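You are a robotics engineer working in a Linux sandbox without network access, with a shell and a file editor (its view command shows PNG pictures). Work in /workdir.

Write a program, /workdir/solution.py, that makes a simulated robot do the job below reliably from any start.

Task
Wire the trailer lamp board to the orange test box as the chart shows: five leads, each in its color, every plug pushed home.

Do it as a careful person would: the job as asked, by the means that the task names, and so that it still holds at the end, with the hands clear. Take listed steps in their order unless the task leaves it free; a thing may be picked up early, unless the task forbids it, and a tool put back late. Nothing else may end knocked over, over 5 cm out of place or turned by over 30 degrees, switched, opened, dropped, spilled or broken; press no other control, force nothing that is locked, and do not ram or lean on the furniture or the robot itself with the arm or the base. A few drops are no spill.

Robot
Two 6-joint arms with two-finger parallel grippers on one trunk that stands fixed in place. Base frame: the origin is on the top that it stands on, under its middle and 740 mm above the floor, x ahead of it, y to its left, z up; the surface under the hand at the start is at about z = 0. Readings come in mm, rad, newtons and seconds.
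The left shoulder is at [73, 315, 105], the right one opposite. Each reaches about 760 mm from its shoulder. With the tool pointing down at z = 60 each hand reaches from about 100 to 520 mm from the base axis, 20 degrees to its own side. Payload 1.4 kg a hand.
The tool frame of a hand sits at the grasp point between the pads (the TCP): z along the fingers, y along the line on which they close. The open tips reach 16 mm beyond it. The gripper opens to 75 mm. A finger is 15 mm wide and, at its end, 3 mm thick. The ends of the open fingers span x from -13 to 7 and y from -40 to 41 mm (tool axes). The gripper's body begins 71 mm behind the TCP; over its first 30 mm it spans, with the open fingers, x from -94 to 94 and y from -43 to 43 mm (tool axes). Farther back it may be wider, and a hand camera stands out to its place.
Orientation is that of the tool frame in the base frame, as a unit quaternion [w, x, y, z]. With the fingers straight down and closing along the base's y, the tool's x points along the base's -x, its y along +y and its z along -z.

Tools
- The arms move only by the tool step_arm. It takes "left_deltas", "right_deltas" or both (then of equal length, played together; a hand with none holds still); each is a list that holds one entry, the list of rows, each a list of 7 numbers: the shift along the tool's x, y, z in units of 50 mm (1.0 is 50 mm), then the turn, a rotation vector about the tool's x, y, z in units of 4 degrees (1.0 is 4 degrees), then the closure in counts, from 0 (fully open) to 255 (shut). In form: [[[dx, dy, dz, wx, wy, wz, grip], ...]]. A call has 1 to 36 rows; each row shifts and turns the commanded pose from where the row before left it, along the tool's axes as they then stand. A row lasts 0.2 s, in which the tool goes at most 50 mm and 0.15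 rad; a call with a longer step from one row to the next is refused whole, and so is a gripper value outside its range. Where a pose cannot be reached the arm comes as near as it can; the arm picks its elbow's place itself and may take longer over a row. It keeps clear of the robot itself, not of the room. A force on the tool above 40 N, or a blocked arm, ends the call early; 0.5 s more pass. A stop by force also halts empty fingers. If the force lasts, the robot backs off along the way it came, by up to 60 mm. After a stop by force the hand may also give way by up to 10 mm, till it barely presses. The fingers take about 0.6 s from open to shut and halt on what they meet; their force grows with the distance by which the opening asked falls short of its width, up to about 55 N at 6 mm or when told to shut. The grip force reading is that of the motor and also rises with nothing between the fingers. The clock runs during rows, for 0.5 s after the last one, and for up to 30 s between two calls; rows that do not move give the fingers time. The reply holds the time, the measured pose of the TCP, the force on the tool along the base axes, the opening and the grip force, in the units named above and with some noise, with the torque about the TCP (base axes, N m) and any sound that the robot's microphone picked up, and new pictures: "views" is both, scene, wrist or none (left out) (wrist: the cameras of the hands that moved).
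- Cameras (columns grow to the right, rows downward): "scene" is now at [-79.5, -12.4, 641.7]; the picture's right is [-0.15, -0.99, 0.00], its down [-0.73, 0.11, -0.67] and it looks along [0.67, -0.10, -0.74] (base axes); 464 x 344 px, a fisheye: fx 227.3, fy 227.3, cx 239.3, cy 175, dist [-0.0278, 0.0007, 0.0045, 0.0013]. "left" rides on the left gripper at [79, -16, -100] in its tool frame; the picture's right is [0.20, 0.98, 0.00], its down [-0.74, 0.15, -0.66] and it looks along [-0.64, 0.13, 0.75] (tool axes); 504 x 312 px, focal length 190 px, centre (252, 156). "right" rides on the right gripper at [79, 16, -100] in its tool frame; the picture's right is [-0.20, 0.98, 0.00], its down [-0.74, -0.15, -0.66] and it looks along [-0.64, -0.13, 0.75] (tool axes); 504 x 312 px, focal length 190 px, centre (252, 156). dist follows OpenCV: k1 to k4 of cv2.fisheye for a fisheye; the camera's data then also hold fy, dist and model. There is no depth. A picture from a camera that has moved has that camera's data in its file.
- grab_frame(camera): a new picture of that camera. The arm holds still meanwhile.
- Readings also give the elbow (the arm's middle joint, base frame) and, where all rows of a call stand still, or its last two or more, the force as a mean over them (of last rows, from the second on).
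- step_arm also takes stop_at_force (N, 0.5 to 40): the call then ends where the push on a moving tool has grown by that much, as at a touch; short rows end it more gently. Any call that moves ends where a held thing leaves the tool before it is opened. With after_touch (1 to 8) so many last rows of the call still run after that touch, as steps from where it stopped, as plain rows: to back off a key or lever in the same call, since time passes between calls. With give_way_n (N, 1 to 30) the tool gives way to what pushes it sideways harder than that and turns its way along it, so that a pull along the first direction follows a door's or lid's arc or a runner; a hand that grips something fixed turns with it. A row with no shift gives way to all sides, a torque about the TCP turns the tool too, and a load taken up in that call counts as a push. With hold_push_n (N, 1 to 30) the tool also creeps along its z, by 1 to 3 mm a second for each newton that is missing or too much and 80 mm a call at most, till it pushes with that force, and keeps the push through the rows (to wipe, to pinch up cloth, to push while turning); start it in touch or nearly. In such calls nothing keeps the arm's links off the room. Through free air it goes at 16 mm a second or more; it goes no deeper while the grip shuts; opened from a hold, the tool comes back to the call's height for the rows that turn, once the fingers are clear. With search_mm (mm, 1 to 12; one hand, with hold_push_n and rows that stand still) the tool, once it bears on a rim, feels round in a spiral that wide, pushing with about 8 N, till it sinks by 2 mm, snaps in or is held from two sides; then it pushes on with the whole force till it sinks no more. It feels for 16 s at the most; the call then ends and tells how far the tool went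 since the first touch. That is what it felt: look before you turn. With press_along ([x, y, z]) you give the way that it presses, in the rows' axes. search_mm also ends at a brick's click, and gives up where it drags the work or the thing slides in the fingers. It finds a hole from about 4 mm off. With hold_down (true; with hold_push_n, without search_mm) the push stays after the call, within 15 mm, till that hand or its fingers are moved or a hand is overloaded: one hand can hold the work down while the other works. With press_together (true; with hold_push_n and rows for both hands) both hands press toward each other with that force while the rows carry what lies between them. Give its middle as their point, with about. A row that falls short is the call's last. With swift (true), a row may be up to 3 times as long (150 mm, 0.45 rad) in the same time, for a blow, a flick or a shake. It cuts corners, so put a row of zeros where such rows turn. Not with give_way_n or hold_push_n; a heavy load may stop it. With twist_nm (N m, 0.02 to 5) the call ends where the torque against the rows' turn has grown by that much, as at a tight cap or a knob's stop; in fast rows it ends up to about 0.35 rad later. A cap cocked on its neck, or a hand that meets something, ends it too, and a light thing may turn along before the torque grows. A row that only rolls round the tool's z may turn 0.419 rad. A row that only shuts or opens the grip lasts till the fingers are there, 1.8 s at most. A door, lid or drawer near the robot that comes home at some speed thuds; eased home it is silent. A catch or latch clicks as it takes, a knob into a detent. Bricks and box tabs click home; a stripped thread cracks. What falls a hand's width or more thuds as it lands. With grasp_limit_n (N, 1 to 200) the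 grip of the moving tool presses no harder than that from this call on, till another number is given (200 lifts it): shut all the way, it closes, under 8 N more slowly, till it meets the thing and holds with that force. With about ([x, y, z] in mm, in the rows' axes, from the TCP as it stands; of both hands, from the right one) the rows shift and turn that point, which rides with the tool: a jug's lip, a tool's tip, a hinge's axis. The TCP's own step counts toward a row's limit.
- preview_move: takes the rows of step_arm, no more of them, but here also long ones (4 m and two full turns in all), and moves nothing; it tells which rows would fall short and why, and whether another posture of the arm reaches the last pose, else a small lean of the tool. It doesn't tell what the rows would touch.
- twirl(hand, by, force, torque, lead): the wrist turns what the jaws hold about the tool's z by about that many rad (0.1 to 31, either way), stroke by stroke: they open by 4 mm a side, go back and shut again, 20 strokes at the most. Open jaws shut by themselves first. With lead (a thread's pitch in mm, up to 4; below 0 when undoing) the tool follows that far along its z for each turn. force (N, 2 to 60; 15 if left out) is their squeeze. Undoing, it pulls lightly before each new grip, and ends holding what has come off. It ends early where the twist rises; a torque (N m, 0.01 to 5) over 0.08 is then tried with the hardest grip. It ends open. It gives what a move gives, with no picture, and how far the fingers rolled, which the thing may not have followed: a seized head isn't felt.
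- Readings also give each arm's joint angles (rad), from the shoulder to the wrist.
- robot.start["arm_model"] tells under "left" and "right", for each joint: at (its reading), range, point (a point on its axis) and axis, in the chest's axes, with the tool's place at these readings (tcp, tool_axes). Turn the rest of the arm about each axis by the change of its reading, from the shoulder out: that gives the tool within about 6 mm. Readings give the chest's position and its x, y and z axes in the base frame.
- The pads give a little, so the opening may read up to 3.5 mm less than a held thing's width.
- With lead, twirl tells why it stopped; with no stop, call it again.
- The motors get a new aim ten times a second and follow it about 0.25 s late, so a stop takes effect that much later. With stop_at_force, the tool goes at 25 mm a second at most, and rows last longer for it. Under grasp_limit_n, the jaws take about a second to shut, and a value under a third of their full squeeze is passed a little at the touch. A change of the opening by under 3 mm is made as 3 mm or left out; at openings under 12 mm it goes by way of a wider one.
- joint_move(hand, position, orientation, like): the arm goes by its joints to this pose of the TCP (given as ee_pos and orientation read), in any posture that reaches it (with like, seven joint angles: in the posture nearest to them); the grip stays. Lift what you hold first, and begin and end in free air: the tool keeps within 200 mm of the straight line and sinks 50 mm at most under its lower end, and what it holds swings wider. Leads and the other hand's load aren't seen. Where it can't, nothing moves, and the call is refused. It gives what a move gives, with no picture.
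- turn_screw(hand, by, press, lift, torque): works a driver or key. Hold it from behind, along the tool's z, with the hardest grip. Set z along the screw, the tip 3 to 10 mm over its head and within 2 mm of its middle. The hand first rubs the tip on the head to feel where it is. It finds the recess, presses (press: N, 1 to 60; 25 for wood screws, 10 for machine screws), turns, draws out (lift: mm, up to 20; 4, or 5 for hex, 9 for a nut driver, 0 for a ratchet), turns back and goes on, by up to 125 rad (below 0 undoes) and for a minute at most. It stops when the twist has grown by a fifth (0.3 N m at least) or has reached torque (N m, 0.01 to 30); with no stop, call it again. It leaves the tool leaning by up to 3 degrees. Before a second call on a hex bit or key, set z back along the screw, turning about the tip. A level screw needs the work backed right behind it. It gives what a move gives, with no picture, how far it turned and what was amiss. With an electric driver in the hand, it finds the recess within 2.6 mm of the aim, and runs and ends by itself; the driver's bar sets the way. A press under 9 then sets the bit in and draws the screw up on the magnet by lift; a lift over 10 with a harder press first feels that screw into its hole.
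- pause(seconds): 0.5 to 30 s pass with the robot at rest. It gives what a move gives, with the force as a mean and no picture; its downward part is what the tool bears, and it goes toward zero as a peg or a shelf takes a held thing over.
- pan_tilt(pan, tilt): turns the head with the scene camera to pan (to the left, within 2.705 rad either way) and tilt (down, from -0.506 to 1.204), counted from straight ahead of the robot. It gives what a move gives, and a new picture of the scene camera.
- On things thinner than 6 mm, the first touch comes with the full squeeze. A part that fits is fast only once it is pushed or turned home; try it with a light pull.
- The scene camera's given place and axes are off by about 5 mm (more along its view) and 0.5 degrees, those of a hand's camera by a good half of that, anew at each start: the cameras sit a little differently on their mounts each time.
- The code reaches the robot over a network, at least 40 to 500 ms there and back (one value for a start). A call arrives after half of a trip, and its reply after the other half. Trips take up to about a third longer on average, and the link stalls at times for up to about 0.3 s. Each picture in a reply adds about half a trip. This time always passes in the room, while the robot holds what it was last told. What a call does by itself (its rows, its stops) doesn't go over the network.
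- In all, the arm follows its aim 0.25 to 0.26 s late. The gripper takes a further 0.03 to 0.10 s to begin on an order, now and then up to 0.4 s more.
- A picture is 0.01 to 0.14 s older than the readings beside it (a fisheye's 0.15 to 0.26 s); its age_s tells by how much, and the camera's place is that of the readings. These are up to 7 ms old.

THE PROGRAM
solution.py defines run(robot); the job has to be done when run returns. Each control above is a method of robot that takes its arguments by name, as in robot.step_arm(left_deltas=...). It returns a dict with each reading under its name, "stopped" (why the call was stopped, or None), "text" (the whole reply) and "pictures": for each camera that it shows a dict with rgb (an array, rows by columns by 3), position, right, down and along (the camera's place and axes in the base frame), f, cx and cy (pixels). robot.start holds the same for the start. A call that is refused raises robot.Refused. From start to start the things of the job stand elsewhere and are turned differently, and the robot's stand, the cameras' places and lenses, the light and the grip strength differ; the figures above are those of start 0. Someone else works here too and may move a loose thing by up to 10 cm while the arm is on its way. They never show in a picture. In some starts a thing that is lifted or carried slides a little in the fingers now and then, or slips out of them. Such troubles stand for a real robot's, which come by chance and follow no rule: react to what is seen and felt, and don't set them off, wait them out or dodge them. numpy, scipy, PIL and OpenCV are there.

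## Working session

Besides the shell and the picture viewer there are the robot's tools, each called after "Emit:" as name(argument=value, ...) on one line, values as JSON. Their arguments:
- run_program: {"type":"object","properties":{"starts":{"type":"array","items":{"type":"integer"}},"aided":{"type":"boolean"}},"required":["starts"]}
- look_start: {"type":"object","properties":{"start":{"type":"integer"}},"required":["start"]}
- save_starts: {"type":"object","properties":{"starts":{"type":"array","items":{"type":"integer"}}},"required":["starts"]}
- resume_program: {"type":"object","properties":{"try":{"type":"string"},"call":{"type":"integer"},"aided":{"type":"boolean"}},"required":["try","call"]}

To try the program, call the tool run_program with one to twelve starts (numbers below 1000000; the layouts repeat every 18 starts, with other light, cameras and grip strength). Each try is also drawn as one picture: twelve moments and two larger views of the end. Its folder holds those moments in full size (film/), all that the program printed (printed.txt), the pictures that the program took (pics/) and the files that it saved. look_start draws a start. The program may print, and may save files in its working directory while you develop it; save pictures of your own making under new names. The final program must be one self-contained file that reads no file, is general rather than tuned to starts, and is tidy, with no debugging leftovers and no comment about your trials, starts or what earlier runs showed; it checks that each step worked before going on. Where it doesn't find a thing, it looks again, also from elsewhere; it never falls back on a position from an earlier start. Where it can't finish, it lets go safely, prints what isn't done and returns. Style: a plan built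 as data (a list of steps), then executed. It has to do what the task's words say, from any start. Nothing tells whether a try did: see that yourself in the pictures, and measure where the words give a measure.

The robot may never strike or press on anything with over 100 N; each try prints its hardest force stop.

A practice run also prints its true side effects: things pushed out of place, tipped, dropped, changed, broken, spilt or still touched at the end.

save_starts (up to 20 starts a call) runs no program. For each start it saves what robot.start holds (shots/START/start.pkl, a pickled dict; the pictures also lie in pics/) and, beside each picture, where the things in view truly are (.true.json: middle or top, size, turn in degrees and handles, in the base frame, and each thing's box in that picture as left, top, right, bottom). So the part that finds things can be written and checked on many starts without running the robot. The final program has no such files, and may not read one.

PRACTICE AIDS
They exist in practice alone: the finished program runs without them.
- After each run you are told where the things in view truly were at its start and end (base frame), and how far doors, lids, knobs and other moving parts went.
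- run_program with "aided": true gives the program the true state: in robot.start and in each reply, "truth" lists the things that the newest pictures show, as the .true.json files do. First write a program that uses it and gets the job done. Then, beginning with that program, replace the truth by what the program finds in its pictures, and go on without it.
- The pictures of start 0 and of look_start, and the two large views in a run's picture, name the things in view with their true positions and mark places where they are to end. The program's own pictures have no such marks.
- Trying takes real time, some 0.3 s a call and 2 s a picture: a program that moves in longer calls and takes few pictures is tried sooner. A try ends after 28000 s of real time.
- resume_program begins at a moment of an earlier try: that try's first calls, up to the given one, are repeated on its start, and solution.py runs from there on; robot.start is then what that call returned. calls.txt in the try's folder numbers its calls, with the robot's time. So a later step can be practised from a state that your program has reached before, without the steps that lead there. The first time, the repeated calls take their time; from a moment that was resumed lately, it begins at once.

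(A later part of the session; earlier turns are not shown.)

```bash
cd /workdir && cat src/d_hand.py src/e_bench.py
```

```text
# ---------------------------------------------------------------- hands

HAND_BALLS = np.array([[1, 0, 8, 10], [-6, 0, -10, 20], [-16, 0, -36, 29], [-8, 24, -76, 24], [-8, -24, -76, 24],
                       [-78, 24, -76, 24], [-78, -24, -76, 24], [-44, 0, -70, 42], [-80, 0, -104, 20],
                       [-44, 0, -125, 33], [-44, 0, -166, 36], [25, 0, -123, 12], [55, 0, -119, 16], [90, 0, -110, 30]])
BACKLASH = rad([0.12, 0.05, 0.02, 0.03, 0.07, 0.05])
STIFFNESS = np.array([45, 45, 50, 17, 12, 8]) * 1000
JOINT_SETS = np.array(list(product((0, 1), repeat=6)))


class Hand:
    """One arm with its gripper and camera. Poses are true ones: corrected for the joints' offsets and the foot's place."""

    def __init__(self, robot, side):
        self.robot, self.side, self.chain = robot, side, Chain(robot.start, side)
        self.offsets, self.foot, self.grip = np.zeros(6), np.eye(4), 0
        self.heading, self.bias = np.zeros(6), np.zeros((2, 6))
        self.hold = self.kind = self.table = None
        self.snapped = False
        self.q = self.aim = np.array(robot.start[f"{side}_joint angles"])[Chain.JOINTS]
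        self.note(robot.start)
        data = robot.start["pictures"][side]
        self.mount = inv(self.pose) @ frame(data["position"], data["right"], data["down"], data["along"])
        self.relax()

    def note(self, reply):
        self.reply = reply
        self.reading = np.array(reply[f"{self.side}_joint angles"])[Chain.JOINTS]
        self.q = np.clip(self.q, self.reading - BACKLASH, self.reading + BACKLASH)
        self.opening = reply[f"{self.side}_opening"]
        return reply

    def forward(self, q):
        return self.foot @ self.chain.forward(q + self.offsets)

    @property
    def pose(self):
        return self.forward(self.q)

    def joints(self, T):
        return self.chain.inverse(inv(self.foot) @ T, self.offsets)

    def balls(self, q):
        """Centres and radii of balls that cover the hand and then the arm."""
        links, points = [self.foot @ link for link in self.chain.shifts(q + self.offsets)], self.chain.points
        share = np.linspace(0, 1, 5)[:, None]
        parts = [apply(links[5] @ self.chain.rest, HAND_BALLS[:, :3]), apply(links[3], points[4:5]),
                 apply(links[2], points[3] + share * (points[2] - points[3])),
                 apply(links[1], points[2] + share[1:] * (points[1] - points[2]))]
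        return np.concatenate(parts, -2), np.r_[HAND_BALLS[:, 3], 38, [42] * 9]

    def friction(self, q):
        """How far each joint trails its aim, going up and going down."""
        reach = size((apply(self.chain.forward(q), self.chain.wrist) - self.chain.base)[:2])
        return self.bias + [[1], [-1]] * (BACKLASH + rad([0.33, max(0.3, reach / 320 - 0.2), 0.82, 0.9, 0.65, 0.52]))

    def send(self, rows, **options):
        """Plays rows of shift (mm) and turn (rad); gives the reason if they were cut short."""
        rows = [[*(row[:3] / 50), *(row[3:] / rad(4)), self.grip] for row in np.asarray(rows, float)]
        for first in range(0, len(rows), 36):
            part = np.array(rows[first:first + 36]).tolist()
            reply = self.note(self.robot.step_arm(**{f"{self.side}_deltas": [part]}, **options))
            self.snapped |= "heard: snap" in reply["text"]
            if reply["stopped"] or "out of reach" in reply["text"]:
                self.relax()
                return reply["stopped"] or "out of reach"
        return None

    def relax(self):
        """Sets the arm's aim to where it is."""
        self.aim, self.heading = self.reading, np.zeros(6)
        T = self.chain.forward(self.aim)
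        with suppress(self.robot.Refused):
            self.note(self.robot.joint_move(hand=self.side, position=T[:3, 3].tolist(), like=self.reply[f"{self.side}_joint angles"],
                                            orientation=np.roll(Rotation.from_matrix(T[:3, :3]).as_quat(), 1).tolist()))

    def follow(self, path, pace=25, free=True, load=0):
        """Goes through joint angles, leading each joint by its friction; in free air it learns that friction."""
        aims, last = [self.aim], self.q
        for q in path:
            moving = np.abs(q - last) > rad(0.03)
            self.heading = np.where(moving, np.sign(q - last), self.heading)
            up, down = self.friction(q)
            aim = q + load + (up + down) / 2 + np.where(moving, 0.5, 0.3) * self.heading * (up - down)
            aim = np.clip(aim, *(self.chain.limits + [0.01, -0.01]).T)
            ends = self.chain.forward(np.linspace(aims[-1], aim, 9))
            change = inv(ends[:-1]) @ ends[1:]
            count = 8 * max(size(change[:, :3, 3]).max(), 300 * size(turn_of(change)).max()) / pace
            aims += list(np.linspace(aims[-1], aim, int(count) + 2)[1:])
            last = q
        poses = self.chain.forward(np.array(aims + aims[-1:] * (3 if len(aims) > 5 else 1)))
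        change = inv(poses[:-1]) @ poses[1:]
        self.aim = aims[-1]
        if len(path) > 1:
            self.q = path[-2]
        stopped = self.send(np.c_[change[:, :3, 3], turn_of(change)])
        if stopped:
            raise Trouble(f"the {self.side} arm was stopped: {stopped}")
        LOG[-1].update(aim=self.aim, goal=last, side=self.side, q=self.q, pace=pace, free=free)  #dev
        if free and pace > 12:
            self.bias = 0.5 * self.bias
        elif free:
            used = moving & (self.heading == [[1], [-1]])
            self.bias = np.clip(self.bias + 0.7 * used * (last - self.q), -rad(1), rad(1))

    def press(self, T, force, point=(0, 0, 15), pace=4):
        """Goes to a pose in which a point of the hand bears down with about this force, leading the soft joints to suit."""
        levers = (apply(self.forward(self.q + 1e-3 * np.eye(6)), point) - apply(self.pose, point))[:, 2] / 1e-3
        self.line(T, pace, free=False, load=-force * levers / STIFFNESS)

    def line(self, T, pace=12, free=True, load=0):
        """Goes straight to a pose."""
        start = self.pose
        shift, turn = T[:3, 3] - start[:3, 3], turn_of(inv(start) @ T)
        share = np.linspace(0, 1, int(max(size(shift) / 12, size(turn) / 0.1)) + 2)[1:, None]
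        path, room = self.joints(pose(share * shift) @ start @ pose(turn=share * turn))
        if room.min() < 0:
            raise Trouble(f"the {self.side} hand can't reach its goal")
        self.follow(path, pace, free, load)

    def settle(self, T, point=(0, 0, 12), within=1.2):
        """Brings a point of the hand to its place at the pose T, by those joints that do it most exactly."""
        def miss(q):
            now = self.forward(q)
            return np.concatenate([apply(T, point) - apply(now, point), 25 * turn_of(T @ inv(now))], -1)

        for _ in range(6):
            error = miss(self.q)
            TRACE.append(size(error))  #dev
            if size(error) < within:
                break
            levers = (error - miss(self.q + 1e-3 * np.eye(6))).T / 1e-3
            used = levers * JOINT_SETS[:, None, :]
            across = np.swapaxes(used, 1, 2)
            steps = np.linalg.solve(across @ used + 200 * np.eye(6), across @ error[:, None])[..., 0]
            left = size(steps @ levers.T - error) ** 2 + (used ** 2).sum((1, 2)) * rad(0.12) ** 2
            if left.argmin() == 0:
                break
            self.follow([self.q + steps[left.argmin()]], pace=12)
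        say('   settle', np.array(TRACE), ''); TRACE.clear()  #dev

    def open_to(self, width):
        self.grip = round(255 * (1 - width / 75))
        self.send(np.zeros((2, 6)))

    def look(self):
        self.send(np.zeros((1, 6)), views="wrist")
        pictures = self.reply.get("pictures") or self.robot.grab_frame(camera=self.side)["pictures"]
        return Picture(pictures[self.side], self.pose @ self.mount, self.q)

    def sight(self, colour):
        return PlugSight(self.look(), colour, self.table)


# ---------------------------------------------------------------- the bench

CHART = {"white": "GROUND", "brown": "TAIL", "yellow": "LEFT", "green": "RIGHT", "blue": "BACKUP"}

# The sockets' labels, with their places along the row (mm to the left).
BOX_SOCKETS = {"GROUND": 100, "TAIL": 50, "LEFT": 0, "RIGHT": -50, "BACKUP": -100}
BOARD_SOCKETS = {"LEFT": 150, "BACKUP": 70, "GROUND": 0, "TAIL": -70, "RIGHT": -150}


class Panel:
    """A row of five sockets. Its frame lies under the middle one, x away from the labels, y along the row."""

    def __init__(self, name, orange, height, labels, solids):
        self.name, self.orange, self.height, self.solids = name, orange, height, solids
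        self.labels, self.row = list(labels), np.array([[0, y, height] for y in labels.values()], float)
        self.place = None

    def frame(self, place=None):
        x, y, turn = self.place if place is None else place
        return pose([x, y, 0], [0, 0, turn])

    def sockets(self, place=None):
        return apply(self.frame(place), self.row)

    def rings(self, picture, reach):
        """The empty sockets of this panel that a picture shows within some reach of their expected places."""
        sockets = self.sockets()
        rings = find_rings(picture, self.height, sockets.min(0) - reach - 12, sockets.max(0) + reach + 12)
        if not len(rings):
            return rings
        around = picture.project(rings[:, None] + [[0, 14, 0], [0, -14, 0], [14, 0, 0]])
        redness = np.median(sample(picture.rgb[..., 0] * 1.0 - picture.rgb[..., 2], around), 1)
        return rings[(redness > 70) == self.orange]

    def whole_row(self, picture):
        """Pixels of all five sockets by their number, known by their spacing; empty if one is missing."""
        rings, length = self.rings(picture, 90), self.row[0, 1] - self.row[-1, 1]
        for first, last in permutations(rings, 2):
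            if abs(size(first - last) / length - 1) < 0.15 and first[1] > last[1]:
                gaps = size((first + last) / 2 + (self.row[:, 1:2] * (first - last) / length)[:, None] - rings)
                if gaps.min(1).max() < 0.04 * length:
                    return dict(enumerate(picture.project(rings[gaps.argmin(1)])))
        return {}

    def seen(self, picture, reach=16):
        """Pixels of the sockets that are seen near their expected places, by their number."""
        rings = self.rings(picture, reach)
        gaps = size(rings[:, None] - self.sockets())
        return {gap.argmin(): pixel for gap, pixel in zip(gaps, picture.project(rings)) if gap.min() < reach}


class Bench:
    """What is known of the two hands and the things between them."""

    def __init__(self, robot):
        self.robot = robot
        self.left, self.right = self.hands = Hand(robot, "left"), Hand(robot, "right")
        self.box = Panel("test box", True, 48.5, BOX_SOCKETS, [([-52, -130, 0], [29, 130, 48])])
        self.board = Panel("lamp board", False, 39.0, BOARD_SOCKETS,
                           [([-39, -210, 0], [77, 210, 39]), ([35, -210, 0], [77, 210, 92]), ([135, -250, 0], [290, 250, 275])])
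        self.panels = self.box, self.board
        self.plugged, self.last_seen, self.colour = {}, {}, None

    def other(self, hand):
        return self.right if hand is self.left else self.left

    def seats(self, colour):
        return [(panel, panel.labels.index(CHART[colour])) for panel in self.panels]

    def own_sockets(self):
        """Panel and number of the sockets in which the lead at hand is set."""
        return [seat for seat, colour in self.plugged.items() if colour == self.colour]

    def slack(self, hand, T):
        """How much cord is to spare with a hand at some poses, where the lead's other end is held or set."""
        other = self.other(hand)
        anchors = [panel.sockets()[index] + 70 * UP for panel, index in self.own_sockets()]
        anchors += [apply(other.pose @ other.hold, TAIL)] if other.kind else []
        if not (anchors and hand.kind):
            return np.full(T.shape[:-2], CORD)
        return CORD - size(apply(T @ hand.hold, TAIL) - anchors[0])

    def free_space(self, points):
        return np.minimum(points[..., 2], self.off_panels(points))

    def off_panels(self, points):
        """Distance of points from the head's post, the panels, the chart and the plugs set so far."""
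        gaps = [size(points[..., :2] - [-80, 0]) - 55]
        for panel in self.panels:
            if panel.place is not None:
                local = apply(inv(panel.frame()), points)
                gaps += [box_distance(local, low, high) for low, high in panel.solids]
                gaps += [box_distance(local - panel.row[index], [-7, -7, 0], [7, 7, 45])
                         for owner, index in self.plugged if owner is panel]
        return np.min(gaps, 0)

    def over_cords(self, hand, q):
        """Distance of the arm from the space in which the cords of plugs that are set may stand."""
        centres, radii = hand.balls(q)
        gaps = [box_distance(centres - panel.sockets()[index], [-60, -60, -200], [60, 60, 75]) for panel, index in self.plugged]
        return (np.min(gaps + [centres[..., 2]], 0) - radii).min(-1)

    def clearance(self, hand, q, first=0):
        """Distance of the arm from the things on the bench, leaving out its first balls, and of the hand from its arm."""
        centres, radii = hand.balls(q)
        count = len(HAND_BALLS)
        own = size(centres[..., :count, None, :] - centres[..., None, -4:, :]) - radii[:count, None] - 45
        foot = box_distance(centres[..., :count, :] - hand.chain.base, [-50, -50, 0], [50, 50, 130]) - radii[:count]
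        return np.min([(self.free_space(centres) - radii)[..., first:].min(-1), own.min((-1, -2)), foot.min(-1)], 0)

    def apart(self, hand, q, other_q=None, first=0):
        """Distance between the arms, leaving out the first balls of each against those of the other."""
        other = self.other(hand)
        (centres, radii), (others, _) = hand.balls(q), other.balls(other.q if other_q is None else other_q)
        radii[len(HAND_BALLS):] += 18
        gaps = size(centres[..., :, None, :] - others[..., None, :, :]) - radii[:, None] - radii
        gaps[..., :first, :first] = np.inf
        return gaps.min((-1, -2))

    def travel(self, hand, goal, margin=30, pace=30):
        """Goes to joint angles, straight or by the shortest detour that keeps clear."""
        def shortfall(routes):
            share = np.linspace(0, 1, 12)[:, None]
            q = (routes[:, :-1, None] * (1 - share) + routes[:, 1:, None] * share).reshape(len(routes), -1, 6)
            T = hand.forward(q)
            tips = T[..., :3, 3]
            gone = np.cumsum(size(np.diff(tips, axis=1, prepend=tips[:, :1])), 1)
            lack = 0
            for room in (self.clearance(hand, q), self.apart(hand, q), self.over_cords(hand, q), self.slack(hand, T)):
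                need = np.minimum(room[:, :1] + 0.3 * gone, room[:, -1:] + 0.3 * (gone[:, -1:] - gone))
                lack = lack + np.maximum(np.minimum(need, margin) - room - 2, 0).max(1)
            return 100 * lack + gone[:, -1] + 60 * size(np.diff(q, axis=1)).sum(1), lack

        def routes(vias):
            vias = np.clip(vias.reshape(-1, 2, 6), *(hand.chain.limits + [0.08, -0.08]).T)
            return np.concatenate([np.tile(hand.q, (len(vias), 1, 1)), vias, np.tile(goal, (len(vias), 1, 1))], 1)

        vias = np.linspace(hand.q, goal, 4)[1:3].ravel()
        if shortfall(routes(vias))[1][0] > 0:
            vias, _ = maximise(lambda tries: -shortfall(routes(tries))[0], vias, [0.25] * 12, rounds=7, count=150)
        if shortfall(routes(vias))[1][0] > margin / 2:
            raise Trouble(f"the {hand.side} arm finds no free way")
        hand.follow(routes(vias)[0, 1:], pace)

    def park(self, hand):
        side = np.sign(hand.chain.base[1])
        rest = hand.joints(leaning(hand.chain.base + [170, side * 150, 190], side * rad(42), rad(25)))[0]
        if size(rest - hand.q) > 0.1:
            self.travel(hand, rest, pace=40)


def leaning(position, heading, lean, roll=0.0):
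    """Fingers down, but leaning toward a heading; with no roll the camera is on the low side."""
    return pose(position) @ about(2, heading) @ about(1, np.pi - lean) @ about(2, roll)


def in_clear_view(hand, T, points):
    """Whether the camera of a hand at the pose T has these points in its picture and beyond its own fingers."""
    x, y, z = np.moveaxis(apply(inv(T @ hand.mount), points), -1, 0)
    return (np.abs(x) < 1.15 * z) & (y > -0.68 * z) & (y < 0.45 * np.abs(x) - 0.32 * z) & (y < 0.5 * z)


# ---------------------------------------------------------------- finding the panels and the arms' errors

def head_view(bench, pan=0.0, tilt=1.0):
    """The head camera's picture, and the point on a level plane that each pixel shows."""
    bench.robot.pan_tilt(pan=pan, tilt=tilt)
    bench.robot.pause(seconds=0.5)
    data = bench.robot.grab_frame(camera="scene")["pictures"]["scene"]
    camera = frame(data["position"], data["right"], data["down"], data["along"])
    lens = np.array([[data["f"], 0, data["cx"]], [0, data.get("fy", data["f"]), data["cy"]], [0, 0, 1]])

    def project(points):
        local = apply(inv(camera), points.reshape(-1, 3))
        pixels = cv2.fisheye.distortPoints((local[:, :2] / np.maximum(local[:, 2:], 1))[None], lens, np.array(data["dist"]))
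        return pixels.reshape(points.shape[:-1] + (2,))

    return data["rgb"], project


def spot_box(bench):
    """Rough place of the orange box, from the head camera."""
    for pan in (0.2, -0.3, 0.7):
        rgb, project = head_view(bench, pan)
        grid = level_grid(bench.box.height, (40, -400), (560, 650), 2)
        hue, saturation, value = cv2.split(cv2.cvtColor(sample(rgb, project(grid)), cv2.COLOR_RGB2HSV))
        orange = ((hue > 12) & (hue < 44) & (saturation > 0.67) & (value > 90)).astype(np.uint8)
        outlines, _ = cv2.findContours(cv2.morphologyEx(orange, cv2.MORPH_CLOSE, np.ones((5, 5))), cv2.RETR_EXTERNAL, cv2.CHAIN_APPROX_NONE)
        for outline in outlines:
            corners = cv2.boxPoints(cv2.minAreaRect(outline))[:, ::-1] * 2 + grid[0, 0, :2]
            short, long = sorted(np.diff(corners[:3], axis=0), key=size)
            if 230 < size(long) < 300 and 65 < size(short) < 130:
                turn = np.arctan(-long[0] / long[1])
                return np.r_[corners.mean(0) + (size(short) / 2 - 29) * np.array([np.cos(turn), np.sin(turn)]), turn]
    raise Trouble("the orange test box is not in sight")


def survey_poses(bench, hand, count):
    """Well spread joint angles from which a hand's camera sees both rows of sockets."""
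    sockets = np.vstack([panel.sockets() for panel in bench.panels])
    position = sockets.mean(0) * [1, 1, 0] + RANDOM.uniform([-200, -300, 120], [80, 300, 220], (30000, 3))
    outward = np.arctan2(*(position - hand.chain.base).T[1::-1])
    heading, lean, roll = RANDOM.uniform([-0.9, 0.1, -1.9], [0.9, 1.1, 1.9], (30000, 3)).T
    T = leaning(position, outward + heading, lean, roll)
    q, room = hand.joints(T)
    sight = (T @ hand.mount)[:, None, :3, 3] - sockets
    seen = in_clear_view(hand, T, sockets) & (sight[..., 2] / size(sight) ** 2 > 1 / 480)
    worth = seen.sum(1) + 3 * seen.reshape(-1, 2, 5).all(2).sum(1)
    good = np.flatnonzero((room > 0.15) & (worth > 3))
    good = good[(bench.clearance(hand, q[good]) > 45) & (bench.apart(hand, q[good]) > 60)]
    chosen = [good[np.argmax(worth[good] - size(sight[good]).max(1) / 1000)]]
    while len(chosen) < count:
        novelty = size((q[good, None] - q[chosen]) * [2, 1.5, 1.5, 1, 1, 0.6]).min(1)
        chosen.append(good[np.argmax(novelty * worth[good])])
    route = [chosen.pop(0)]
    while chosen:
        route.append(chosen.pop(np.argmin(size(q[chosen] - q[route[-1]]))))
    return q[route]


def adjust(bench, views):
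    """Fits both arms' errors and the panels' places to the rings seen; each view has a little play of its own."""
    spread = np.r_[0.012, 0.012, 0.012, 0.06, 0.06, 0.06, 12, 6, 3, 0.012, 0.012, 0.004, 0.004, 0.004]
    mounts = [hand.mount for hand in bench.hands]

    def misses(x):
        arms, places, plays = x[:28].reshape(2, 14), x[28:34].reshape(2, 3), x[34:].reshape(-1, 6)
        bench.box.place, bench.board.place = places
        sockets = {panel: panel.sockets() for panel in bench.panels}
        result = [(arms / spread).ravel(), plays.ravel() / 0.0015]
        for hand, mount, arm in zip(bench.hands, mounts, arms):
            hand.offsets = arm[:6]
            hand.foot = pose(hand.chain.base + arm[6:9], [*arm[9:11], 0]) @ pose(-hand.chain.base)
            hand.mount = pose([7, 0, 16], arm[11:]) @ pose([-7, 0, -16]) @ mount
            own = [n for n, view in enumerate(views) if view[0] is hand]
            for n, camera in zip(own, hand.forward([views[n][1].q for n in own] + plays[own]) @ hand.mount):
                _, picture, rows = views[n]
                picture.camera = camera
                result += [(picture.project(sockets[panel][list(row)]) - list(row.values())).ravel() / 0.12
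                           for panel, row in rows.items() if row]
        return np.concatenate(result)

    x = np.r_[np.zeros(28), bench.box.place, bench.board.place, np.zeros(6 * len(views))]
    for loss in ("linear", "soft_l1"):
        x = least_squares(misses, x, x_scale="jac", loss=loss, f_scale=2, max_nfev=6).x
    say(np.round(x[:28].reshape(2, 14) * np.r_[[57.3] * 6, 1, 1, 1, [57.3] * 5], 1).tolist(), 'play', np.degrees(x[34:].std()).round(2))  #dev
    return np.abs(misses(x))


def table_colour(bench, pictures):
    """The chroma of the bare table round the box."""
    points = apply(bench.box.frame(), level_grid(0, (-200, -400), (100, 400), 10).reshape(-1, 3))
    points = points[(points[:, 0] < bench.box.place[0] - 80) | (np.abs(points[:, 1] - bench.box.place[1]) > 250)]
    colours = np.vstack([sample(p.rgb, p.project(points)[None])[0, p.holds(p.project(points))] for p in pictures])
    return np.median(chroma(colours[colours.max(1) > 90]), 0)


def calibrate(bench):
    for hand in bench.hands:
        hand.line(pose([0, 0, 70]) @ leaning(hand.pose[:3, 3], np.arctan2(*(hand.pose[:3, 3] - hand.chain.base)[1::-1]), rad(28)), pace=30)
        bench.park(hand)
    bench.box.place = spot_box(bench)
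    bench.board.place = bench.box.place + np.r_[115 * bench.box.frame()[:2, 0], 0]
    views = []
    for hand in bench.hands:
        pictures = []
        for q in survey_poses(bench, hand, 10):
            bench.travel(hand, q, margin=50, pace=40)
            pictures.append(hand.look())
            views.append((hand, pictures[-1], {panel: panel.whole_row(pictures[-1]) for panel in bench.panels}))
        hand.mount = place_by_fingers(pictures, hand.mount, hand.opening)
        bench.park(hand)
    adjust(bench, views)
    views = [(hand, picture, {panel: panel.seen(picture) for panel in bench.panels}) for hand, picture, _ in views]
    misses = adjust(bench, views)
    for hand in bench.hands:
        hand.table = table_colour(bench, [picture for owner, picture, _ in views if owner is hand])
    say('rings', [sum(map(len, rows.values())) for h, p, rows in views], 'miss', misses.mean().round(2), misses.max().round(1), 'box', bench.box.place * [1, 1, 57.3], 'board', bench.board.place * [1, 1, 57.3], 'table', [(h.table * 100).round() for h in bench.hands])  #dev
    STORE['views'] = [(h.side, p, {k.name: r for k, r in rows.items()}) for h, p, rows in views]  #dev
```

```bash
cd /workdir && cat src/f_grasp.py src/h_run.py dev/hdr.py dev/g8.py
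```

```text
# ---------------------------------------------------------------- ways to hold a plug
# A hold is the plug's pose in the tool frame; its angle is that of the pin, from the fingers' way toward the camera.

HOIST = 520.0


def finger_span(z):
    """Where a finger begins and ends along the tool's x."""
    return np.interp(z, [-38, 15.3], [-50, -5.7]), np.interp(z, [-68, -5.7, 15.3], [12, 7.3, 6.1])


def finger_rim():
    z = np.linspace(-30, 15.3, 90)
    back, front = finger_span(z)
    x = np.r_[back, np.linspace(back[-1], front[-1], 24), front]
    return np.c_[x, 0 * x, np.r_[z, [15.3] * 24, z]]


def hand_shape(opening):
    """Centres and radii of balls that follow the fingers closely, and then the rest of the hand."""
    z = 14.5 - np.cumsum([0, 3, 3.5, 4, 4.5, 5, 6, 7, 8, 9, 10, 11])
    radius = np.interp(z, [-68, -40, -20, 0, 16], [9, 7.5, 4.5, 2.5, 1.5])
    back, front = finger_span(z)
    balls = [np.c_[x, side * (opening / 2 + radius), z, radius]
             for side in (1, -1) for x in np.linspace(back + radius, front - radius, 5)]
    balls = np.vstack(balls + [HAND_BALLS[3:]])
    return balls[:, :3], balls[:, 3]


def hold_across(angle, by_pin, depth=6.0):
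    """A hold across the pin or the sleeve, the fingertips reaching so deep past the axis, and the length that is held."""
    turn, way = about(1, angle), -np.sign(np.sin(angle))
    across, _, along = apply(inv(turn), finger_rim()).T
    axis = (way * across).max() - depth
    crossing = along[np.abs(way * across - axis) < 0.6]
    if by_pin:
        front = along[np.abs(way * across - axis) < RADIUS].min() - 2.5
        return turn @ pose([way * axis, 0, front]), front + PIN - crossing.min()
    return turn @ pose([way * axis, 0, crossing.max() + 11]), min(np.ptp(crossing), SLEEVE - 11)


def hold_behind(angle):
    return pose([-1, 0, 8]) @ about(1, angle) @ pose([0, 0, 15])


def angle_of(hold):
    return np.arctan2(hold[0, 2], hold[2, 2])


def plan_pick(bench, hand, plug, by_pin):
    """The cost and hand pose of the best way to take a lying plug."""
    level = pose(plug[:3, 3]) @ about(2, np.arctan2(plug[1, 2], plug[0, 2])) @ about(1, np.pi / 2)
    tilt, ways = rad(np.arange(-24, 25, 4)), []
    balls, radii = hand_shape(24)
    for angle in rad(np.r_[55:135:5, -55:-135:-5]):
        hold, length = hold_across(angle, by_pin)
        T = level @ about(2, tilt + np.pi * (angle > 0)) @ inv(hold)
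        (q, room), (_, room_above) = hand.joints(T), hand.joints(raised(T, 45))
        fingers = (bench.off_panels(apply(raised(T, 4), balls)) - radii).min(1)
        cost = (100 * short(np.minimum(room, room_above), 0.1) + short(bench.clearance(hand, q, 3), 8) + 3 * short(fingers, 3)
                + 0.5 * short(bench.apart(hand, q), 25 if bench.other(hand).kind else -1e3) + 2 * short(length, 10) + (tilt / rad(8)) ** 2 + (np.cos(angle) / 0.5) ** 2)
        ways.append((cost.min(), T[cost.argmin()]))
    return min(ways, key=lambda way: way[0])


def clutter(bench, eyes, points):
    """How far the lines of sight through some points are from ending on bare table."""
    rays = unit(points - eyes)
    lengths = (points[:, 2:] - [0, 45, 90]) / np.maximum(-rays[:, 2:], 0.2)
    behind = points[:, None] + lengths[..., None] * rays[:, None]
    bases = np.min([size(behind[..., :2] - hand.chain.base[:2]) for hand in bench.hands], 0)
    return 20 * short(-rays[:, 2], 0.7) + 0.05 * short(np.minimum(bench.off_panels(behind), bases - 70).min(1), 45)


def plan_meeting(bench, hold, place):
    """The right hand's pose and the left hand's roll round the plug, for passing it on near a place."""
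    giver, taker = bench.right, bench.left
    rolls = rad(np.arange(0, 361, 10))
    (own, own_radii), (other, other_radii) = hand_shape(14), hand_shape(34)
    margin = np.where(own_radii > 10, 8, 0)[:, None] + np.where(other_radii > 10, 8, 0)
    links = giver.hold @ about(2, rolls) @ inv(hold)
    gaps = np.min([(size(own[:, None] - apply(backed(links, distance), other)[:, None]) - own_radii[:, None] - other_radii - margin).min((1, 2))
                   for distance in (0, 15, 40)], 0)
    sleeve = apply(giver.hold, [0, 0, -18])
    rays = unit(sleeve - (backed(links, 14) @ taker.mount)[:, :3, 3])
    in_sight = (size(np.cross(own - sleeve, rays[:, None])) - own_radii).min(1)
    roll_costs = 2 * short(gaps, 7) + 0.15 * short(in_sight, 12)

    def poses(x):
        return leaning(x[:, :3], *x[:, 3:6].T)

    def worth(x):
        given = poses(x)
        plug = given @ giver.hold
        taken = plug @ about(2, x[:, 6]) @ inv(hold)
        (q, room), (taker_q, taker_room) = giver.joints(given), taker.joints(taken)
        room = np.min([room, taker_room, giver.joints(backed(given, 45))[1], taker.joints(backed(taken, 55))[1]], 0)
        cost = (100 * short(room, 0.2) + np.interp(x[:, 6] % (2 * np.pi), rolls, roll_costs)
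                + (size((plug[:, :3, 3] - place) / [70, 70, 40])) ** 2 + 2 * taken[:, 2, 1] ** 2 + 20 * short(-given[:, 2, 2], 0.45)
                + clutter(bench, (taken @ taker.mount)[:, :3, 3], plug[:, :3, 3]) + 0.3 * size((q - giver.q)[:, 3:]) ** 2
                + 0.2 * short(bench.slack(giver, given), 90))
        best = np.argsort(cost)[:400]
        q, taker_q, total = q[best], taker_q[best], np.full(len(x), 1e4)
        total[best] = (cost[best] + short(bench.apart(taker, taker_q, q, first=len(HAND_BALLS)), 25)
                       + 0.3 * sum(short(bench.clearance(hand, angles), 50) + short(bench.over_cords(hand, angles), 20)
                                   for hand, angles in ((giver, q), (taker, taker_q))))
        return -total

    outward = np.arctan2(*(place - giver.chain.base)[1::-1])
    x = np.r_[place, outward, 0, 0, 0] + RANDOM.uniform([-90, -60, -30, -2.2, 0, -3.2, 0], [60, 60, 30, 2.2, 1.4, 3.2, 6.3], (30000, 7))
    ways = [maximise(worth, guess, [25, 25, 15, 0.15, 0.15, 0.15, 0.15], rounds=6) for guess in x[np.argsort(-worth(x))[:4]]]
    best, score = max(ways, key=lambda way: way[1])
    given = poses(best[None])[0]; plug = given @ giver.hold; taken = plug @ about(2, best[6]) @ inv(hold)  #dev
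    say('   meet', round(np.degrees(angle_of(giver.hold))), 'cost', np.round([-w[1] for w in ways], 1), plug[:3, 3].round(), 'roll', np.degrees(best[6]).round(), 'pin', plug[:3, 2], 'giver', given[:3, 2], 'taker', taken[:3, 2])  #dev
    return poses(best[None])[0], best[6]


def reaching(hand, points, least_lean=0):
    """Joint angles that bring a hand to some points, its fingers as near to straight down as can be, and their room."""
    points = np.atleast_2d(points)
    outward = np.arctan2(*(points - hand.chain.base).T[1::-1])
    q, room = hand.joints(leaning(points[:, None], outward[:, None], rad(np.arange(least_lean, 100, 8))))
    chosen = np.arange(len(points)), np.minimum(room, 0.15).argmax(1)
    return q[chosen], room[chosen]


def bare(bench, points):
    """Distance of points on the table from the panels, the arms' feet and the other leads that lie about."""
    others = [place + [60, 0, 0] for colour, place in bench.last_seen.items()
              if colour != bench.colour and colour not in bench.plugged.values()]
    gaps = [size((points - hand.chain.base)[..., :2]) - 80 for hand in bench.hands] + [size(points - other) - 110 for other in others]
    return np.min(gaps + [bench.off_panels(points), points[..., 0] + 40], 0)


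def plan_laying(bench, hand):
    """Where a hanging plug is let down for the right hand to take: that spot, and the joint angles high above it and low beside it."""
    x, y, heading = RANDOM.uniform([20, -350, -np.pi], [400, 150, np.pi], (6000, 3)).T
    spot, way = np.c_[x, y, 0 * x], about(2, heading)[:, :3, 0]
    (high, high_room), (low, low_room) = reaching(hand, spot + HOIST * UP), reaching(hand, spot + 250 * way + 80 * UP)
    strip = bare(bench, spot[:, None] + np.linspace(-30, 250, 8)[:, None] * way[:, None])
    cost = (100 * short(np.minimum(high_room, low_room), 0.12) + 0.2 * short(strip, 60)[:, :4].max(1) + 0.1 * short(strip, 30).max(1)
            + ((size(spot - bench.right.chain.base) - 320) / 60) ** 2 + (size(spot - bench.box.frame()[:3, 3]) / 200) ** 2
            + 0.2 * (short(bench.clearance(hand, low), 40) + short(bench.clearance(hand, high), 70) + short(bench.over_cords(hand, low), 20))
            + 2 * RANDOM.random(len(x)))
    if hand is bench.left:
        cost += 0.2 * short(bench.apart(hand, low, reaching(bench.right, spot + 50 * UP)[0]), 60)
    best = cost.argmin()
    say('   laying', cost.min().round(1), spot[best, :2].round(), np.degrees(heading[best]).round())  #dev
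    return spot[best] + 30 * way[best], high[best], low[best]


def plan_waiting(bench, poses):
    """Joint angles at which the right hand holds its end of the lead while the left hand goes through some poses."""
    hand, tails = bench.right, apply(poses @ bench.left.hold, TAIL)
    x = RANDOM.uniform([-280, -280, 60, -0.5, 0, -2], [100, 100, 170, 0.5, 0.6, 2], (8000, 6))
    position = tails[-1] * [1, 1, 0] + x[:, :3]
    T = leaning(position, np.arctan2(*(position - hand.chain.base).T[1::-1]) + x[:, 3], x[:, 4], x[:, 5])
    q, room = hand.joints(T)
    cords = tails - apply(T @ hand.hold, TAIL)[:, None]
    cost = (100 * short(room, 0.15) + 0.3 * short(CORD - size(cords).max(1), 90) + size(q - hand.q) ** 2
            + 4 * (unit(cords[:, -1]) * (T @ hand.hold)[:, :3, 2]).sum(1))
    best = np.argsort(cost)[:1500]
    q = q[best]
    cost = cost[best] + 0.3 * (short(bench.clearance(hand, q), 40) + short(bench.over_cords(hand, q), 20)
                               + sum(short(bench.apart(hand, q, other), 55) for other in bench.left.joints(poses)[0]))
    say('   waiting', cost.min().round(1), position[best[cost.argmin()]].round(), size(cords[best[cost.argmin()]]).round())  #dev
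    return q[cost.argmin()]


def upright(position, turn=0.0):
    """A plug with its pin down."""
    return pose(position) @ about(2, turn) @ about(1, np.pi)


def plan_insertion(bench, hand, hold, socket):
    """The turn about the vertical with which a held plug is best set in a socket, and how high above it can be reached."""
    turns, heights = rad(np.arange(-180, 180, 5)), np.arange(0, 101, 20)
    T = upright(socket, turns) @ inv(hold)
    q, room = hand.joints(np.array([raised(T, height) for height in heights]))
    room = np.minimum.accumulate(room)
    sight_lines = socket + np.linspace(0.2, 0.8, 7)[:, None, None] * ((raised(T, PIN) @ hand.mount)[:, :3, 3] - socket)
    outward = np.arctan2(*(socket - hand.chain.base)[1::-1])
    cost = (100 * short(room[3], 0.2) + 10 * short(room[-1], 0.1) + 0.5 * short(bench.clearance(hand, q[0], 2), 25)
            + short(bench.off_panels(sight_lines).min(0), 9) - 2 * np.cos(turns - outward))
    best = cost.argmin()
    say('   insertion cost', cost.min().round(1), 'turn', np.degrees(turns[best]).round(), 'outward', np.degrees(outward).round(), heights[max(np.sum(room[:, best] > 0.05) - 1, 0)])  #dev
    return turns[best], heights[max(np.sum(room[:, best] > 0.05) - 1, 0)]


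# ---------------------------------------------------------------- the job

# The way of one lead. A step is due when the state is as given: how the left hand and the right hand hold the lead,
# and how many of its ends are set. Further steps for the same state are taken only if the ones before failed.
ROUTE = [
    ((None, None, 0), take_lead),
    ((None, "sleeve", 0), move_lead),
    (("sleeve", None, 0), take_other_end), (("sleeve", None, 0), take_other_end), (("sleeve", None, 0), drop_left),
    (("sleeve", "pin", 0), drop_left),
    ((None, "pin", 0), hand_over), ((None, "pin", 0), hand_over), ((None, "pin", 0), drop_right),
    (("back", None, 0), take_other_end), (("back", None, 0), take_other_end), (("back", None, 0), take_other_end),
    (("back", None, 0), drop_left),
    (("back", "pin", 0), insert), (("back", "pin", 0), insert), (("back", "pin", 0), drop_left),
    ((None, "pin", 1), hand_over), ((None, "pin", 1), hand_over), ((None, "pin", 1), drop_right),
    (("back", None, 1), insert), (("back", None, 1), insert), (("back", None, 1), drop_left),
    ((None, None, 1), take_loose_end), ((None, None, 1), unplug),
]
ROUNDS = 5


def make_plan(bench):
    """Steps of (colour, state, action): the leads on the right first, and near leads before those beyond them."""
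    places = {colour: bench.last_seen.get(colour, np.array([900, 900, 0])) for colour in CHART}
    order = sorted(CHART, key=lambda colour: (places[colour][1] > bench.box.place[1], places[colour][0]))
    return [(colour, state, action) for colour in order for state, action in ROUTE * ROUNDS]


def take_stock(bench):
    """After a trouble: hands that hold nothing open and withdraw."""
    for hand in bench.hands:
        hand.send(np.zeros((1, 6)))
        if hand.kind and not grips(hand, hand.kind):
            bench.last_seen[bench.colour] = hand.pose[:3, 3] * [1, 1, 0]
            hand.kind = None
    for hand in bench.hands:
        if not hand.kind:
            with suppress(Trouble):
                release(bench, hand)


def execute(bench, steps):
    for colour, state, action in steps:
        if colour != bench.colour:
            for hand in bench.hands:
                if hand.kind:
                    put_down(bench, hand)
            bench.colour = colour
        if state == (bench.left.kind, bench.right.kind, len(bench.own_sockets())):
            say('STEP', colour, state, action.__name__, round(bench.left.reply['time_s'])); save(bench, f's{len(LOG)}')  #dev
            try:
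                action(bench)
            except Trouble as trouble:
                print(f"{colour} lead: {trouble}")
                say('TROUBLE', trouble)  #dev
                take_stock(bench)

import pickle, os, time, traceback
np.set_printoptions(precision=1, suppress=True, linewidth=220)
OUT = open('out.txt', 'w') if 'runs' in os.getcwd() else None
def say(*a): print(f'[{len(LOG)}]', *a, file=OUT, flush=True)
LOG = []; STORE = {}; TRACE = []
class Spy:
    def __init__(s, robot): s.r = robot; s.start = robot.start; s.Refused = robot.Refused; STORE['start'] = robot.start; s.truth = {}
    def __getattr__(s, name):
        def call(**k):
            r = getattr(s.r, name)(**k)
            LOG.append(dict(r, call=name, args={a: b for a, b in k.items() if 'deltas' not in a}))
            extra = [l for l in r['text'].split('\n') if l and not l.startswith(('left_', 'right_', 'chest', 'head pan', 'time_s', 'stops so far', 'heard: snap')) and 'joints allow' not in l]
            if name in ('step_arm', 'joint_move') and extra: say('   robot:', name, ' | '.join(extra)[:400])
            return r
        return call
def dump(bench=None):
    for k in list(STORE):
        if k == 'views': STORE[k] = [(s, p.__dict__, r) for s, p, r in STORE[k]]
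    pickle.dump(dict(STORE, log=LOG), open('log.pkl', 'wb'))
def save(bench, name):
    pickle.dump(dict(n=len(LOG), hands=[{k: getattr(h, k) for k in ('offsets', 'foot', 'q', 'mount', 'aim', 'heading', 'bias', 'grip', 'hold', 'kind', 'table')} for h in bench.hands], places=[p.place for p in bench.panels], last_seen=bench.last_seen, colour=bench.colour, plugged=[(bench.panels.index(p), i, c) for (p, i), c in bench.plugged.items()]), open(name + '.pkl', 'wb'))
def restore(bench, path):
    d = pickle.load(open(path, 'rb'))
    for h, s in zip(bench.hands, d['hands']): h.__dict__.update(s)
    for p, s in zip(bench.panels, d['places']): p.place = s
    bench.last_seen = d.get('last_seen', {}); bench.colour = d.get('colour')
    bench.plugged = {(bench.panels[p], i): c for p, i, c in d.get('plugged', [])}
def note(tag, hand, sight, *plugs):
    p = sight.picture
    STORE.setdefault('notes', []).append(dict(n=len(LOG), tag=tag, side=hand.side, pic=p.__dict__, plugs=plugs, pose=hand.pose, truth=hand.reply.get('truth')))
def resumed(robot, run, name):
    d = f'/workdir/runs/{run}/'
    spy = Spy(robot); now = robot.start; first = pickle.load(open(d + 'log.pkl', 'rb'))['start']
    spy.start = STORE['start'] = first
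    relax = Hand.relax; Hand.relax = lambda s: None
    bench = Bench(spy); Hand.relax = relax
    restore(bench, d + name + '.pkl')
    for h in bench.hands: h.note(now)
    return bench
def peek(bench, tag, hand):
    if not bench.robot.start.get('truth'): return
    r = bench.robot.grab_frame(camera='scene'); STORE.setdefault('peeks', []).append((len(LOG), tag, r['pictures']['scene']['rgb']))
    say('   peek', tag, hand.pose[:3, 3].round(), 'lean', np.degrees(np.arccos(-hand.pose[2, 2])).round(), [(list(map(int, t['centre'])), t['tilt']) for t in r.get('truth') or [] if t['name'] == bench.colour + ' bullet plug' or tag == 'pulled' and 'box' in t['name']])
def run(robot):
    try:
        bench=Bench(Spy(robot))
        calibrate(bench); survey_leads(bench); save(bench,'cal')
        execute(bench,make_plan(bench))
        for h in bench.hands: bench.park(h)
        say('END',len(bench.plugged),bench.left.reply['time_s'],time.process_time())
    except Exception: say(traceback.format_exc())
    finally: dump()
```

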